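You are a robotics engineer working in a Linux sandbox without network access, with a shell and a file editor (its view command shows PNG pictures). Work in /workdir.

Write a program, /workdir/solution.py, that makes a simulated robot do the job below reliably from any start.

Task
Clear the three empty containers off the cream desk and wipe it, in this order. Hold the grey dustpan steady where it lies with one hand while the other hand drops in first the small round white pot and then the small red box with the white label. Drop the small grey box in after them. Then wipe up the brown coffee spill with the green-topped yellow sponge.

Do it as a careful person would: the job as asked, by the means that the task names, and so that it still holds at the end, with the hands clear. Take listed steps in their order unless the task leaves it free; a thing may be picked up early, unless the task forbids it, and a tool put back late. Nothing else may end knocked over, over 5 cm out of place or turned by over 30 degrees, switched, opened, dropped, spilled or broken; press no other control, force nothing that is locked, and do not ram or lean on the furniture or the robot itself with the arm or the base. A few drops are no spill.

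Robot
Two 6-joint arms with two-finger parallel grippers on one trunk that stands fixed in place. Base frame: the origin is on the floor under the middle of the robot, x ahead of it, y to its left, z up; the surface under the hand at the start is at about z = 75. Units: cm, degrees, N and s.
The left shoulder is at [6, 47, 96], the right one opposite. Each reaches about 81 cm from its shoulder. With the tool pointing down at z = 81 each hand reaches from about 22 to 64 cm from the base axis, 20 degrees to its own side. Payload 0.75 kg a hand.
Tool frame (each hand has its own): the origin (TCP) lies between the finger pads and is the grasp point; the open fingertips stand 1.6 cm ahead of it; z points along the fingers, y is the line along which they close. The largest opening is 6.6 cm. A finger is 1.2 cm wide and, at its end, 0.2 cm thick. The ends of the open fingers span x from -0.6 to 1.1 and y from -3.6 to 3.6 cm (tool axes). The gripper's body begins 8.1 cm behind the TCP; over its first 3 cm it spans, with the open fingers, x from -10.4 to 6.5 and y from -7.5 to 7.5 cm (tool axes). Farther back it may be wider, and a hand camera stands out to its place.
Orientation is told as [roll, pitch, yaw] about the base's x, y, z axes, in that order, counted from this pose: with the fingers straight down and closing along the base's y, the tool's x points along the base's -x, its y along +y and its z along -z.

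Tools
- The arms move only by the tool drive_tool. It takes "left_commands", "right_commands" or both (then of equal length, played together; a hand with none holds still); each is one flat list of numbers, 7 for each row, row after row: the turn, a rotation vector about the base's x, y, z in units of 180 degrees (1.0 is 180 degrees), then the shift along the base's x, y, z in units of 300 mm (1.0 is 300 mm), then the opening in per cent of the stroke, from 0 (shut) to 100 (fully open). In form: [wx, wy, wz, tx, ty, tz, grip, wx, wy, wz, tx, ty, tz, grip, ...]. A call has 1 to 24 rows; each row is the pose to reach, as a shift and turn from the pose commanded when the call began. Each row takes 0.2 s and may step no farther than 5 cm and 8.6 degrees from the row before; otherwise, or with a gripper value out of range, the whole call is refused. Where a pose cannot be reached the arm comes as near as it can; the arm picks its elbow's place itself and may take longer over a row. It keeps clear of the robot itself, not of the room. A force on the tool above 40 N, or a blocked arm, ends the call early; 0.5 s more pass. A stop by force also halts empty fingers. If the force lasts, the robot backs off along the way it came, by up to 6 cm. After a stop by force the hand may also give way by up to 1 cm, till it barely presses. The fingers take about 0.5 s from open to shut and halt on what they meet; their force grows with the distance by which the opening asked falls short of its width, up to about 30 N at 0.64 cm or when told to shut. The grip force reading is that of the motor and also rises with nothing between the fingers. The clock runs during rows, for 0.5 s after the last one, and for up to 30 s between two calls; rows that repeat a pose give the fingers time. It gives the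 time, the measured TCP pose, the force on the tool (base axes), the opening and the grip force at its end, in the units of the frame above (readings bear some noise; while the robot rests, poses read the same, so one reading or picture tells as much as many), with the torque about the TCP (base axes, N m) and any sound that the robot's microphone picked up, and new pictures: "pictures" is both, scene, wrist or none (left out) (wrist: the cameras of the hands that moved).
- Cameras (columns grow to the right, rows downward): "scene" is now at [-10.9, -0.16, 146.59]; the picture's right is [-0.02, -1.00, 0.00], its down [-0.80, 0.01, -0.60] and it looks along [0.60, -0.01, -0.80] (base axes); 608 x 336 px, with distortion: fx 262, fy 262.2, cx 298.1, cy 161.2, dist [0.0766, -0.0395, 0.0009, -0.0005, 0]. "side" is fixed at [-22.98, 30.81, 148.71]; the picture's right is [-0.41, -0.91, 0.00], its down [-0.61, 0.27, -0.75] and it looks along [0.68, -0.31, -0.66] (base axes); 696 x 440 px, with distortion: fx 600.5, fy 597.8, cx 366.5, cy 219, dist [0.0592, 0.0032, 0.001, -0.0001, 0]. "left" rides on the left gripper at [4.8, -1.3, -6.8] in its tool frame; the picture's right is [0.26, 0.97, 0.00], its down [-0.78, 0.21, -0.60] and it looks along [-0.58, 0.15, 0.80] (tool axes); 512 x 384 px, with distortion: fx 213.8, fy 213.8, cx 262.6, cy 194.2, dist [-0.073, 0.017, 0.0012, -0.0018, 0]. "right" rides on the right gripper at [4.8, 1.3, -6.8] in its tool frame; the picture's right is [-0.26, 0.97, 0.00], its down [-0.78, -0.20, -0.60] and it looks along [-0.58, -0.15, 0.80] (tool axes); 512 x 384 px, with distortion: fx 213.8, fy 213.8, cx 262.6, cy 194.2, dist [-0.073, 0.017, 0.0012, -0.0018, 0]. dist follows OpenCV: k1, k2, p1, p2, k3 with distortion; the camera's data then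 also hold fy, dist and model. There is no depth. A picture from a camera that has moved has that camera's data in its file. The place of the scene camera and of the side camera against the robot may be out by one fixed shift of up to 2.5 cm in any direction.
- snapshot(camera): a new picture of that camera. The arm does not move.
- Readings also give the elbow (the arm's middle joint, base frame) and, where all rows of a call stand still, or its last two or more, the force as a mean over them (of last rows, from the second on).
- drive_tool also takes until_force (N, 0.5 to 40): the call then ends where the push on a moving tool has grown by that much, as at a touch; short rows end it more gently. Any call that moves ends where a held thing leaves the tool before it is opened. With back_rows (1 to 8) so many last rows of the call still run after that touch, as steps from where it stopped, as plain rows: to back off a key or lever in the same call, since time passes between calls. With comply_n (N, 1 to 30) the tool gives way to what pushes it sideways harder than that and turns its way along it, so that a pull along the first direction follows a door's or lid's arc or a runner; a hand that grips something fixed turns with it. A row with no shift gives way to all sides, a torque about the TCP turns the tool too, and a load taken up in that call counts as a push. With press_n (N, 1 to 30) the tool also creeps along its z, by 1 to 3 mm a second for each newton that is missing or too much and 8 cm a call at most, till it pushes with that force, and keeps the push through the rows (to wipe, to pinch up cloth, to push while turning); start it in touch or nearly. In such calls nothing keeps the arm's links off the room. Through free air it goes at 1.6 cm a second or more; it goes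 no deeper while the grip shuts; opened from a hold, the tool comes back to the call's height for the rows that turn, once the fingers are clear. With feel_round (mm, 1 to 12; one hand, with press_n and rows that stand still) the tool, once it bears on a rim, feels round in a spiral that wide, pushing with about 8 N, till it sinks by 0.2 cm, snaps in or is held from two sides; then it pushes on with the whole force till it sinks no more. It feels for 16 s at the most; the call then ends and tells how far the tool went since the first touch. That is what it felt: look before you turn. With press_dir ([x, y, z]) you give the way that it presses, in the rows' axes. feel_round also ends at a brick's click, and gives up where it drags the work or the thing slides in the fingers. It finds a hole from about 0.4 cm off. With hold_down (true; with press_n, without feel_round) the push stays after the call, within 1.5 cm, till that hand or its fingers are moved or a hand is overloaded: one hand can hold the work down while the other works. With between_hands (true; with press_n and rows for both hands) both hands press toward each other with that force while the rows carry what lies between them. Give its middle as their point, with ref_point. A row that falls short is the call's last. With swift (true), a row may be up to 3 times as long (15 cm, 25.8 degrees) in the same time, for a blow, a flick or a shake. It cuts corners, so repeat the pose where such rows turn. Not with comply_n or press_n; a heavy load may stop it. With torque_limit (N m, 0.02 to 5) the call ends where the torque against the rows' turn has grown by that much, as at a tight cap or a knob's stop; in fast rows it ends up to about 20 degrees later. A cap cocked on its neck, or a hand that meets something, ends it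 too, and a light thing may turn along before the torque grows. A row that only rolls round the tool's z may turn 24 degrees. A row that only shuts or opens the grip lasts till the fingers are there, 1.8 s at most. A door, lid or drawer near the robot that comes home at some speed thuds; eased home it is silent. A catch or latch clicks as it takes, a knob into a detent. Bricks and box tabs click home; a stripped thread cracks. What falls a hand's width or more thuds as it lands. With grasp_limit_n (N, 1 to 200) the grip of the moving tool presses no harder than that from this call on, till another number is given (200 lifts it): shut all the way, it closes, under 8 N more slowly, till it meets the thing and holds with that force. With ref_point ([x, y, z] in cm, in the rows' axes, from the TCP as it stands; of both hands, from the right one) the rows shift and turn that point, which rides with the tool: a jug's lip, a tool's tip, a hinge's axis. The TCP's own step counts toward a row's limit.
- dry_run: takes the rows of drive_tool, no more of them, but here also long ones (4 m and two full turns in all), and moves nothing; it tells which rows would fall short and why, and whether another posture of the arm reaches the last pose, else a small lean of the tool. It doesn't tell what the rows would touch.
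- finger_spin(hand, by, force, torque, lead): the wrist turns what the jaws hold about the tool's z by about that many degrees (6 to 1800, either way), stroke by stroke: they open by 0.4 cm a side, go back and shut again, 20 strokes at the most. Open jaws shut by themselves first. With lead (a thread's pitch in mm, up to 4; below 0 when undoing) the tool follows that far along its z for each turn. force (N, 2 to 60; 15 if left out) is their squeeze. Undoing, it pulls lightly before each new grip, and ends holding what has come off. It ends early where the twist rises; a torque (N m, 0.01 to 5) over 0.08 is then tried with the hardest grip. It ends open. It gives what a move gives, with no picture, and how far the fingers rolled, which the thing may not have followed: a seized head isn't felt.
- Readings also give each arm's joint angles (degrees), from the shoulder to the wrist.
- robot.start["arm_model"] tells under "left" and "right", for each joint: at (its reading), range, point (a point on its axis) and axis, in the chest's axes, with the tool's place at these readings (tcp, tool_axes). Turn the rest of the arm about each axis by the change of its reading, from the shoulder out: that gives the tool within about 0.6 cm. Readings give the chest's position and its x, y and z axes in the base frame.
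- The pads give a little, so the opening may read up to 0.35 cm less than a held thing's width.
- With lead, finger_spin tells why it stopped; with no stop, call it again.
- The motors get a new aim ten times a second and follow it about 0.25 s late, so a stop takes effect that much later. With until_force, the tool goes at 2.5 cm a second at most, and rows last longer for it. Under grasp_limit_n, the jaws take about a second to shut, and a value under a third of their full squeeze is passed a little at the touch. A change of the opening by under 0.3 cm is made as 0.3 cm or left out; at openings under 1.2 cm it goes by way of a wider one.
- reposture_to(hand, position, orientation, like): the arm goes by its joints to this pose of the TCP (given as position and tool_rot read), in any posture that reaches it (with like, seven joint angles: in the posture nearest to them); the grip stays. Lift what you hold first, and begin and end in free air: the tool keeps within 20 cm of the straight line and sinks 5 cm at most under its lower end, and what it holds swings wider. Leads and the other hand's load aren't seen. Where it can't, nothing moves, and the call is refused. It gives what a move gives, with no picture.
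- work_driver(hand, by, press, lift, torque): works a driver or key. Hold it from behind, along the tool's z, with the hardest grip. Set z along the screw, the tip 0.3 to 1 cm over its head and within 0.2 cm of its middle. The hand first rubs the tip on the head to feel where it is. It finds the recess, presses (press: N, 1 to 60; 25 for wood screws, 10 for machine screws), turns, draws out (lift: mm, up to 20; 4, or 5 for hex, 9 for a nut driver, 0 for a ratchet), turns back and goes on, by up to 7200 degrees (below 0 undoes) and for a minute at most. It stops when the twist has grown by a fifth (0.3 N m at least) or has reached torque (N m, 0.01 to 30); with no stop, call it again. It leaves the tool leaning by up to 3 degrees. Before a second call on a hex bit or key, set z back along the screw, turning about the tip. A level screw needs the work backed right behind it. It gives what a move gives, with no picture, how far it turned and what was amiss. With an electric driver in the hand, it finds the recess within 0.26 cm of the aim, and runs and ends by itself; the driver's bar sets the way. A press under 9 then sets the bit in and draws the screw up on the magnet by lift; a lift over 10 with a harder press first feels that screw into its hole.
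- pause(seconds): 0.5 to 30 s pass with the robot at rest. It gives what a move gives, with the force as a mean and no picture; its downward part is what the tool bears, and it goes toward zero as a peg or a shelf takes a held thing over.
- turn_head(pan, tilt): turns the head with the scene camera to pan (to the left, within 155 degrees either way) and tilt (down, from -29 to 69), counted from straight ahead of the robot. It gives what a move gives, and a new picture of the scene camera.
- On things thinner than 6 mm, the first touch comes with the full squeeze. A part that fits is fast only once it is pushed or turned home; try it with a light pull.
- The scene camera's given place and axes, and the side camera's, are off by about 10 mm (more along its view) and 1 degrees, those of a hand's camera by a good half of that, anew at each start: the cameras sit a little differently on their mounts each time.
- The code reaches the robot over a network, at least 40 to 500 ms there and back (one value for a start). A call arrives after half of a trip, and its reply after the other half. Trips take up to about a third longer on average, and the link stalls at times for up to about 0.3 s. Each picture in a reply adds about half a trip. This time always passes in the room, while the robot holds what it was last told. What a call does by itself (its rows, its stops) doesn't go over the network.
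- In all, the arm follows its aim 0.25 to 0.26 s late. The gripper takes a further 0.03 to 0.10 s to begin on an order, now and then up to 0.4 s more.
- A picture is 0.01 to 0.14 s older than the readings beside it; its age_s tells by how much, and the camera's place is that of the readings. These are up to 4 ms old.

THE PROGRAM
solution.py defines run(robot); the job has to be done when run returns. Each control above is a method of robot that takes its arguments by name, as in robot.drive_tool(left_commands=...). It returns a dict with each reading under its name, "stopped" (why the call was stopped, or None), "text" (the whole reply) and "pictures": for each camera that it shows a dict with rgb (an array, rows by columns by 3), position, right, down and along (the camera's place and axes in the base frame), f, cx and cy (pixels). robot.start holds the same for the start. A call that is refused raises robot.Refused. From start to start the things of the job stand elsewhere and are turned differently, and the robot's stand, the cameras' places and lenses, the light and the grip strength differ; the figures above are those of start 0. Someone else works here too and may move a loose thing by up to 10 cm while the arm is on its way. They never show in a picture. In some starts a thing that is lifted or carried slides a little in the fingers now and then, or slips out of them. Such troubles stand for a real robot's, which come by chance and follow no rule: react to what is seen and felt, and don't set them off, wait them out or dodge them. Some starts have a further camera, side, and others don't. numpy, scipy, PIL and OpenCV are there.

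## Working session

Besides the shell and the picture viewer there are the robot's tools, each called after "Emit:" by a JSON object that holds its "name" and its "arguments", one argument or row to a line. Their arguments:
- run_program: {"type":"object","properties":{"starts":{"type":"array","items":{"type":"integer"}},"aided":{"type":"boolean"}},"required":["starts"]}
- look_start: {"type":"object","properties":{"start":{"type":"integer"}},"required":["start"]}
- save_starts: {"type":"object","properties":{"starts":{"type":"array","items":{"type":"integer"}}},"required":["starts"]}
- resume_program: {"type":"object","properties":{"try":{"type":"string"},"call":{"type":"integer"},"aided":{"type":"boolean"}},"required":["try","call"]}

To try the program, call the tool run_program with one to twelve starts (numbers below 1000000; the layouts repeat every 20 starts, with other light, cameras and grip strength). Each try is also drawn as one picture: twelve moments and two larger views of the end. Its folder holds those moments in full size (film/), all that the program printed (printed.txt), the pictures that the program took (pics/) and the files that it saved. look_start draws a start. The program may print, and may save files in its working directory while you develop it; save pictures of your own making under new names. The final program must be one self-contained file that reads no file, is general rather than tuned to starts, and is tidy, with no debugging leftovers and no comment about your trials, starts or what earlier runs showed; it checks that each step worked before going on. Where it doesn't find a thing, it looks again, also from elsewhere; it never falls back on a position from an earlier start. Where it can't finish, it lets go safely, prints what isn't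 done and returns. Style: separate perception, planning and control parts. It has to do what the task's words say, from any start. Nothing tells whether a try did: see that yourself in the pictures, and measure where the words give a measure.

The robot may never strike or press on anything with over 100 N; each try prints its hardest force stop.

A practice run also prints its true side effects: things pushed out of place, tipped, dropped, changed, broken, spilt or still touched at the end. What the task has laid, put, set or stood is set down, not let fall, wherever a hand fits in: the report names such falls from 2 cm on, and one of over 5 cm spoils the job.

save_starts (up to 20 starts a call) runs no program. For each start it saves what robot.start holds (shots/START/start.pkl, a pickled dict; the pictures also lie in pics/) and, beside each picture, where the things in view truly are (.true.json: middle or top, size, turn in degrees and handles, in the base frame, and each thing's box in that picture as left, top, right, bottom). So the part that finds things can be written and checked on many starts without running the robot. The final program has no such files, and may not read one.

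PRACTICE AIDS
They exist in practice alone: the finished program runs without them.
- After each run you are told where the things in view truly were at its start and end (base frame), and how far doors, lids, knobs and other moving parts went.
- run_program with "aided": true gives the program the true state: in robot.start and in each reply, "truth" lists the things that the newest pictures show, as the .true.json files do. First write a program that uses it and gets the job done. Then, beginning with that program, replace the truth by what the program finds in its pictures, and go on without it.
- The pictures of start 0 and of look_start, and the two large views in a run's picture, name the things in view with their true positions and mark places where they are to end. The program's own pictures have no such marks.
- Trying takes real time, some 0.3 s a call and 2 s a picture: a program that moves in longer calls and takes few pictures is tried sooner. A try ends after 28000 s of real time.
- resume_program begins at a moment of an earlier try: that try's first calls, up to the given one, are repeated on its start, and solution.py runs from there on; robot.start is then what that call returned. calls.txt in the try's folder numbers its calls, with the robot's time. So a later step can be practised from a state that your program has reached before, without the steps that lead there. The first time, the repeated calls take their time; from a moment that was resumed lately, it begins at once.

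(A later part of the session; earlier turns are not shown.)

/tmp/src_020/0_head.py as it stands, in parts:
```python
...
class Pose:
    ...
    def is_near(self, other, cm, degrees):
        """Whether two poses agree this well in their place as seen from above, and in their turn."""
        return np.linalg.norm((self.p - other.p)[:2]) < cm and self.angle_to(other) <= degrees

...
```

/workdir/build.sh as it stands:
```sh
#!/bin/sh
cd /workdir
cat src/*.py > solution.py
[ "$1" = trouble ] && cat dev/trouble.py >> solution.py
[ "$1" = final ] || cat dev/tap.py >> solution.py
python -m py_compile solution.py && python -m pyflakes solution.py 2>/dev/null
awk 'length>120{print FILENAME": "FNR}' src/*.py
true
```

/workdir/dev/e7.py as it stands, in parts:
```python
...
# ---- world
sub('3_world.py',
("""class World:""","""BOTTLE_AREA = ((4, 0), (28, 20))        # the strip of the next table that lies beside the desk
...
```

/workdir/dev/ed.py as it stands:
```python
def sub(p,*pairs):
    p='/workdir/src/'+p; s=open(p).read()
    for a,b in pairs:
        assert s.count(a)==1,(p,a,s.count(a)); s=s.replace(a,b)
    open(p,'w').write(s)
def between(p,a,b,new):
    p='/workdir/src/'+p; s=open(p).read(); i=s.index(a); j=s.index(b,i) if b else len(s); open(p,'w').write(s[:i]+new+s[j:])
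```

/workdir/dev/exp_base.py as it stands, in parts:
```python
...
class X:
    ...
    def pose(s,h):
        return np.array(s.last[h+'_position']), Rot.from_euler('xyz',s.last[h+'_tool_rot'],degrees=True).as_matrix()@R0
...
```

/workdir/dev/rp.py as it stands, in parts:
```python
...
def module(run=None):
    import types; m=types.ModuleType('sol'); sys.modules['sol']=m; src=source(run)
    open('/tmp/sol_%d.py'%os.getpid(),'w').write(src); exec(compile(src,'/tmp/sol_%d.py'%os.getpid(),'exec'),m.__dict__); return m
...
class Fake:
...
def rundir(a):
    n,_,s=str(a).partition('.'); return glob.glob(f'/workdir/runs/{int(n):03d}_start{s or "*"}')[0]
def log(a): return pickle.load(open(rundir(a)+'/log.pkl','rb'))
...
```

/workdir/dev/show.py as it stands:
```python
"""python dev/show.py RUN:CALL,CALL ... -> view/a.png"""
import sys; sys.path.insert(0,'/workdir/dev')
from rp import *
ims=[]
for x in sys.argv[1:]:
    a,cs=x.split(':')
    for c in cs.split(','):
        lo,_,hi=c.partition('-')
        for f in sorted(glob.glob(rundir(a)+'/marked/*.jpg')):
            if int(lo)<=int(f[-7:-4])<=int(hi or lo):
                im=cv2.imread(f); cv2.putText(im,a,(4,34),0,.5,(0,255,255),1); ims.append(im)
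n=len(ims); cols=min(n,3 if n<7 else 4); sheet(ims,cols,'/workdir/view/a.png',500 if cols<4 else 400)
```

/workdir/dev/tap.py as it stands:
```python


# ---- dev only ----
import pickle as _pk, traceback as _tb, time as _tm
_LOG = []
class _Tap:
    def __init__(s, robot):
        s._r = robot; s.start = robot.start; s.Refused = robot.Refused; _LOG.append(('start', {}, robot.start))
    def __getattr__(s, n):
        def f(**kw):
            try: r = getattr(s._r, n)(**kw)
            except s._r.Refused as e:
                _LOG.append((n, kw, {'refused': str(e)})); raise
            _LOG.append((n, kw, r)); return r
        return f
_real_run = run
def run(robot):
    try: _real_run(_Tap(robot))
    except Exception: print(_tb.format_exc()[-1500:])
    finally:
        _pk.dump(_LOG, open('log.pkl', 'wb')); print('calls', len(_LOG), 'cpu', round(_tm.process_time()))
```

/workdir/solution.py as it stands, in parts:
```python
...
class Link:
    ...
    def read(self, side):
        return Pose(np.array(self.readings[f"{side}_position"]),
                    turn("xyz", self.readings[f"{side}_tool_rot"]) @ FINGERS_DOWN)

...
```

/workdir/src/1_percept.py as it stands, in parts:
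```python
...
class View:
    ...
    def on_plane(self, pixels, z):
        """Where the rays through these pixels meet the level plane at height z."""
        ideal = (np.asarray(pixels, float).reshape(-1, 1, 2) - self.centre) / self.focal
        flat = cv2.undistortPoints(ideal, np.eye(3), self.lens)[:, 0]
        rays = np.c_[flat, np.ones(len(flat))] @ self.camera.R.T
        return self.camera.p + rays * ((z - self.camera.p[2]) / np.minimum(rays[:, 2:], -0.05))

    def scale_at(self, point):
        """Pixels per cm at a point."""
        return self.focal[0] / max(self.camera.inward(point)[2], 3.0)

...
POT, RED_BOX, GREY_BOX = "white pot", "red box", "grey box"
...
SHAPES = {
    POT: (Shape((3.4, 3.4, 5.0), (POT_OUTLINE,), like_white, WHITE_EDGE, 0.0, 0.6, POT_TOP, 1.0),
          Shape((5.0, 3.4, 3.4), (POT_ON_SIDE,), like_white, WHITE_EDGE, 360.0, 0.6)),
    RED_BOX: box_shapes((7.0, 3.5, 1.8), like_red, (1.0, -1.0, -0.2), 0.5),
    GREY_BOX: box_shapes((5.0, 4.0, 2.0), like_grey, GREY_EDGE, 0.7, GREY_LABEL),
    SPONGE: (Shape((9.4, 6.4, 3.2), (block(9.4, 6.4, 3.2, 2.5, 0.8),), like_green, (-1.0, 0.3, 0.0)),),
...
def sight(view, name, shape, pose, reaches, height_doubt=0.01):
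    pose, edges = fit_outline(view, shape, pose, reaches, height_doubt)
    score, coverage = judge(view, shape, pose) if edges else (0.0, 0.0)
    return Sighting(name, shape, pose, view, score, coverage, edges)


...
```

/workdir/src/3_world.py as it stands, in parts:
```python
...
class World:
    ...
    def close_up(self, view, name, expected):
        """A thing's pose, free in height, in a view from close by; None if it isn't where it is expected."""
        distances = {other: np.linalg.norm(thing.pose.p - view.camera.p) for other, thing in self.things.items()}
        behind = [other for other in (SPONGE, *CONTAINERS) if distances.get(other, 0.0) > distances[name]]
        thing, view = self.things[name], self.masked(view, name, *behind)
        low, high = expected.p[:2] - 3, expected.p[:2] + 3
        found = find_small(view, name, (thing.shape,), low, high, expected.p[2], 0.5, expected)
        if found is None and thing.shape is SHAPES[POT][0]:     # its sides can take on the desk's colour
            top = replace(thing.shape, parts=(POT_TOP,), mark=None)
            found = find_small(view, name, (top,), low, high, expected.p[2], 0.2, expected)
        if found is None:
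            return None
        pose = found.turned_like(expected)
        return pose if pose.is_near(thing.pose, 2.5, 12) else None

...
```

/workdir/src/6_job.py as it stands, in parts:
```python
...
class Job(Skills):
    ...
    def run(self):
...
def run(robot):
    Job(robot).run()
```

View /workdir/view/a.png

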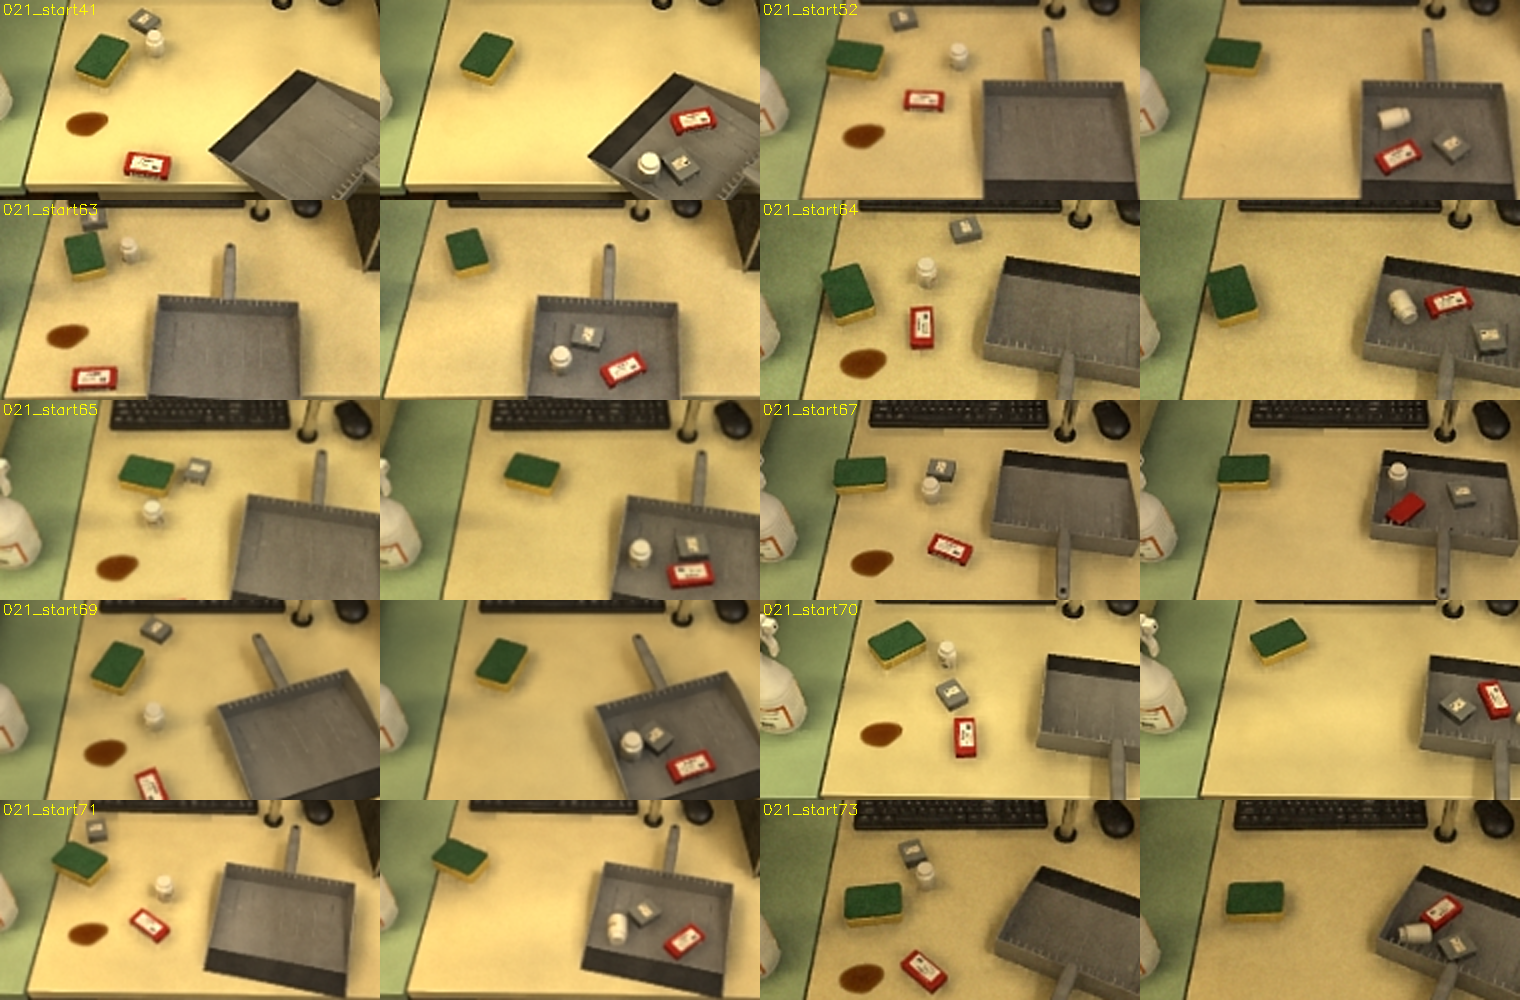

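```bash
cd /workdir && export OMP_NUM_THREADS=1 OPENBLAS_NUM_THREADS=1; python dev/show.py 21.67:42,47,56; cat > /tmp/t.py <<'E'
import sys; sys.path.insert(0,'/workdir/dev')
from rp import *
for a,stop in (('21.67',47),):
    S=module(rundir(a)); fake=Fake(log(a)[:stop+1]); 
    ob=S.best_of
    def bo(s,least=.45):
        s=list(s)
        if fake.i==47 and s: print(least,sys._getframe(2).f_code.co_name,[(np.round(x.pose.p,1).tolist(),round(x.score,2),round(x.coverage,2)) for x in sorted(s,key=lambda x:-x.score)[:3]])
        return ob(s,least)
    S.best_of=bo
    try: S.run(fake)
    except End: pass
E
python /tmp/t.py | cut -c1-220
```

```text
trouble red box grey box
0.25 close_up [([48.9, 7.0, 74.6], np.float64(0.5), 1.0), ([46.0, 7.7, 75.0], np.float64(0.4), 1.0), ([46.0, 7.7, 75.0], np.float64(0.4), 1.0)]
0.45 close_up [([48.9, 7.0, 74.6], np.float64(0.5), 1.0), ([46.0, 7.7, 75.0], np.float64(0.4), 1.0), ([46.0, 7.7, 75.0], np.float64(0.4), 1.0)]
0.25 search [([46.0, 7.7, 75.0], np.float64(0.34), 0.67), ([46.0, 7.7, 75.0], np.float64(0.34), 0.67), ([45.2, 7.9, 74.5], np.float64(0.2), 0.73)]
0.45 search [([46.0, 7.7, 75.0], np.float64(0.34), 0.67), ([46.0, 7.7, 75.0], np.float64(0.34), 0.67), ([45.2, 7.9, 74.5], np.float64(0.2), 0.73)]
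0.25 search [([45.1, 7.9, 74.5], np.float64(0.21), 0.72), ([60.7, -8.2, 75.0], np.float64(0.04), 0.67)]
0.45 search [([45.1, 7.9, 74.5], np.float64(0.21), 0.72), ([60.7, -8.2, 75.0], np.float64(0.04), 0.67)]
Setback: the white pot is not where it was.
```

View /workdir/view/a.png

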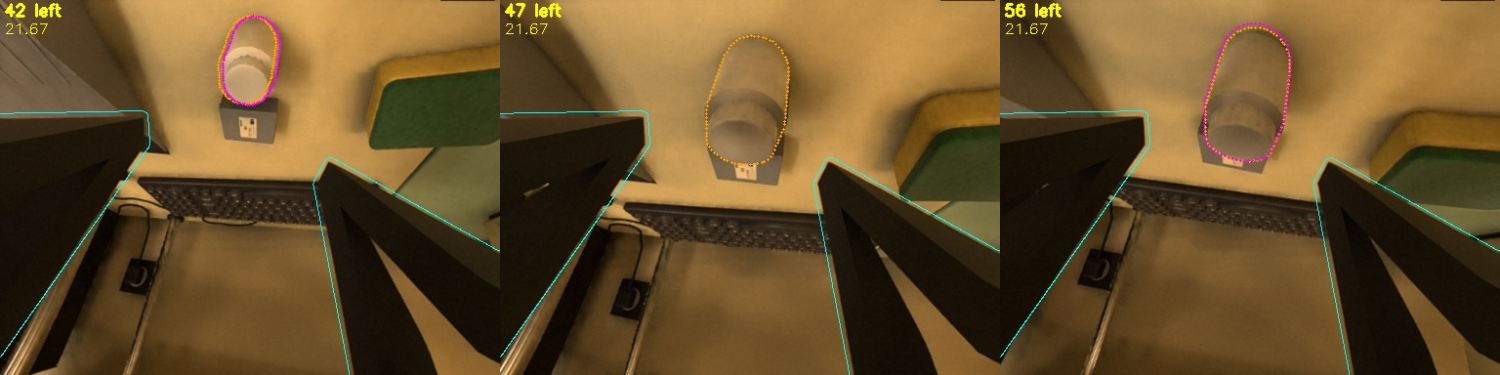

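```bash
cd /workdir && export OMP_NUM_THREADS=1 OPENBLAS_NUM_THREADS=1; python dev/bench.py close 19 20 21; cat > /tmp/e.py <<'E'
import sys; sys.path.insert(0,'/workdir/dev')
from ed import *
sub('3_world.py',
('''        if found is None and thing.shape is SHAPES[POT][0]:     # its sides can take on the desk's colour
''','''        if found is None:                                       # in the hand's shadow a thing shows only faintly
            faint = sight(view, name, thing.shape, expected, (0.5, 0.4, 0.25, 0.15), 0.2)
            found = faint if faint.score > 0.33 and faint.pose.is_near(expected, 0.6, 5) else None
        if found is None and thing.shape is SHAPES[POT][0]:     # its sides can take on the desk's colour
'''))
E
python /tmp/e.py; python dev/bench.py close 19 20 21
```

```text
close   grey box   {'ok': 213, 'none': 6, 'WRONG': 3} err 0.57 1.14
close   red box    {'ok': 198, 'none': 6, 'WRONG': 0} err 0.55 1.11
close   sponge     {'ok': 222, 'none': 9, 'WRONG': 0} err 0.43 0.85
close   white pot  {'ok': 238, 'none': 8, 'WRONG': 0} err 0.46 0.97
32 bad 60 s
close   grey box   {'ok': 213, 'none': 6, 'WRONG': 3} err 0.57 1.14
close   red box    {'ok': 198, 'none': 6, 'WRONG': 0} err 0.55 1.11
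close   sponge     {'ok': 222, 'none': 9, 'WRONG': 0} err 0.43 0.85
close   white pot  {'ok': 239, 'none': 7, 'WRONG': 0} err 0.46 0.97
31 bad 58 s
```

```bash
cd /workdir && ./build.sh final; python - <<'E'
import re,ast
s=open('/workdir/solution.py').read(); t=ast.parse(s); names=set()
for n in ast.walk(t):
    if isinstance(n,(ast.FunctionDef,ast.ClassDef)): names.add(n.name)
    if isinstance(n,ast.Name) and isinstance(n.ctx,ast.Store): names.add(n.id)
    if isinstance(n,ast.Attribute) and isinstance(n.ctx,ast.Store): names.add(n.attr)
    if isinstance(n,ast.arg): names.add(n.arg)
    if isinstance(n,ast.alias): names.add(n.asname or n.name)
print([n for n in sorted(names) if len(re.findall(r'\b'+n+r'\b',s))<2])
print(len(s.splitlines()), [w for w in('truth','open(','pickle','start 0','TODO','debug') if w in s])
E
grep -n '#' solution.py | grep -v '# ===\|# ---' | cut -c1-150; python -m pycodestyle --max-line-length=120 solution.py 2>&1 | head; grep -n -B3 -A3 '^# ====.*$' solution.py | sed -n 1,40p
```

```text
['__matmul__', 'on_plane']
2221 []
19:# Geometry
26:TIP_AHEAD = 1.6                         # fingertips ahead of the TCP
131:# Perception
148:        self.height_doubt = 0.01 if source == "scene" else 0.4      # how far a thing may seem off the desk
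313:    size: tuple                         # length, width, height
314:    parts: tuple                        # convex pieces whose outline is fitted
315:    likeness: object                    # colour measures -> 0..1
316:    contrast: tuple                     # weights of red, green, blue that fall across the outline
317:    period: float = 180.0               # turn after which it looks the same; 0 if round
318:    colour_fill: float = 0.8            # share of the outline's inside that has that colour
319:    mark: np.ndarray = None             # rim of a label or lid on its top
320:    mark_colour: float = -1.0           # 1 if the mark has more of the thing's colour than the rest, else -1
382:    edges: tuple = field(default=(), repr=False)    # model points, normals, pixels, weights
404:    points: np.ndarray                  # in the shape's frame
406:    normals: np.ndarray                 # in the picture, pointing outward
407:    middles: np.ndarray                 # of the part that each point belongs to
408:    share: float                        # of the whole outline
875:# Fixed furniture as x, y and z spans, measured from the desk's near left corner.
885:BOTTLE_AREA = ((4, 0), (28, 20))        # the strip of the next table that lies beside the desk
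895:        self.unseen = set(self.SEARCH_ORDER)    # never found yet, or gone from the known place
896:        self.tumbled = set()                    # may rest on another side than at first
897:        self.cleared = set()                    # lying in the dustpan
899:        self.spill = None                       # its points as first seen
900:        self.stain = None                       # what is left of it
1033:        if found is None:                                       # in the hand's shadow a thing shows only faintly
1036:        if found is None and thing.shape is SHAPES[POT][0]:     # its sides can take on the desk's colour
1085:# Planning
1090:LOOK_DISTANCES = (9.0, 4.5)             # how far short of a grip the hand stops to look
1092:TRAVEL_RAISE, TRAVEL_SAG = 1.2, 2.0     # how far the soft arm is aimed above a route, and may hang below it
1093:FINGER_PLAY = 1.5                       # a thing's width plus this is the least useful opening
1100:    # (distance from the elbow, radius)
1103:    # (x, y, z, radius) in the tool frame
1106:    # (x, y beyond the finger's inner face, z, radius)
1109:    # The stouter finger by which the robot keeps clear of its own table
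1256:    ROUTE_STEP = np.array([2.5, 2.5, 2.5, 5.0, 5.0, 5.0])                   # these are in the arm's coordinates
1338:    path: Pose                          # tool poses in the thing's frame: two to look from, then to the grip
1339:    held: Pose                          # the thing in the tool frame, once the fingers have squared it up
1340:    width: np.ndarray                   # the opening then
1341:    opening: np.ndarray                 # the opening on the way in
1375:    lean *= np.degrees(2 * min(height - 0.8, 1.6) / (opening + side))       # the higher fingertip must still catch
1412:    spot: Pose                          # the container as it is let go, in the dustpan's frame
1430:    hold: Grasp = None                  # None: the other hand stays as it is
1431:    hold_late: bool = False             # there's room for the hold only once the container is lifted
1628:# Control
1804:# The job
1975:    CALIBRATION_LOOKS = ((26, -40), (15, 0), (20, 35))      # distance and twist
1976:    WIPE_HEIGHT, WIPE_DEEPER = 0.25, 0.25                   # the hand sinks a little as it begins to rub
python3.13: No module named pycodestyle
15-from scipy.spatial.distance import cdist
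16-from scipy.spatial.transform import Rotation
17-
18:# ======================================================================================
19-# Geometry
20:# ======================================================================================
21-
22-DESK_Z = 75.0
23-UP = np.array([0.0, 0.0, 1.0])
--
127-    def yaw(self):
128-        return heading(self.R[..., 0])
129-
130:# ======================================================================================
131-# Perception
132:# ======================================================================================
133-
134-def ramp(value, low, high):
135-    """0 at `low`, 1 at `high`, and level beyond them."""
--
1081-        return sightings
1082-
1083-
1084:# ======================================================================================
1085-# Planning
1086:# ======================================================================================
1087-
1088-SIDES = ("left", "right")
1089-OTHER = dict(zip(SIDES, SIDES[::-1]))
--
1624-        return strokes
1625-
1626-
1627:# ======================================================================================
1628-# Control
1629:# ======================================================================================
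1630-
1631-class Setback(Exception):
1632-    """A step went wrong; it may be tried again."""
--
```

```bash
cd /workdir && cat > /tmp/e.py <<'E'
import sys; sys.path.insert(0,'/workdir/dev')
from ed import *
between('1_percept.py','    def on_plane(','    def scale_at(','')
s=open('/workdir/src/1_percept.py').read(); open('/workdir/src/1_percept.py','w').write('\n'+s)
E
python /tmp/e.py; ./build.sh final; sed -n 126,134p solution.py; tail -5 solution.py; python - <<'E'
import re
s=open('/workdir/solution.py').read(); print('triple blanks',len(re.findall(r'\n\n\n\n',s)))
for m in re.finditer(r'\n+# ---- ',s): print(m.group().count('\n'),end=' ')
E
md5sum solution.py
```

```text
    @property
    def yaw(self):
        return heading(self.R[..., 0])


# ======================================================================================
# Perception
# ======================================================================================

        raise Stuck("the stain stays")


def run(robot):
    Job(robot).run()
triple blanks 1
3 3 4 3 3 2dbd462515f2a432ec8f844e37bc9bdd  solution.py
```

```bash
cd /workdir && python - <<'E'
p='/workdir/src/3_world.py'; s=open(p).read(); open(p,'w').write(s[1:] if s.startswith('\n\n\n') else s)
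E
./build.sh final; python - <<'E'
import re
s=open('/workdir/solution.py').read()
for m in re.finditer(r'\n\n\n\n',s): print(repr(s[m.start()-40:m.end()+40]))
E
md5sum solution.py; head -c 30 src/3_world.py | od -c | head -2; tail -c 30 src/2_calib.py | od -c
```

```text
') * top.cell ** 2 > least_area else None\n\n\n\n# ---- Where the cameras and the hands t'
2dbd462515f2a432ec8f844e37bc9bdd  solution.py
0000000  \n  \n   #       -   -   -   -       W   h   a   t       i   s
0000020       w   h   e   r   e       -   -   -   -   -   -   -
0000000       i   n       z   i   p   (   b   o   u   n   d   s   ,    
0000020   b   o   u   n   d   s   [   1   :   ]   )   ]   )  \n
0000036
```

```bash
cd /workdir && python - <<'E'
p='/workdir/src/1_percept.py'; s=open(p).read(); open(p,'w').write(s.rstrip('\n')+'\n')
p='/workdir/src/2_calib.py'; s=open(p).read(); open(p,'w').write('\n\n'+s.lstrip('\n'))
E
./build.sh final; grep -c '' solution.py; python -c "
import re;s=open('/workdir/solution.py').read();print(len(re.findall(r'\n\n\n\n',s)))"; md5sum solution.py; cp solution.py /tmp/final_v1.py
```

```text
2214
0
f757886af48952f9911addc933b04c63  solution.py
```

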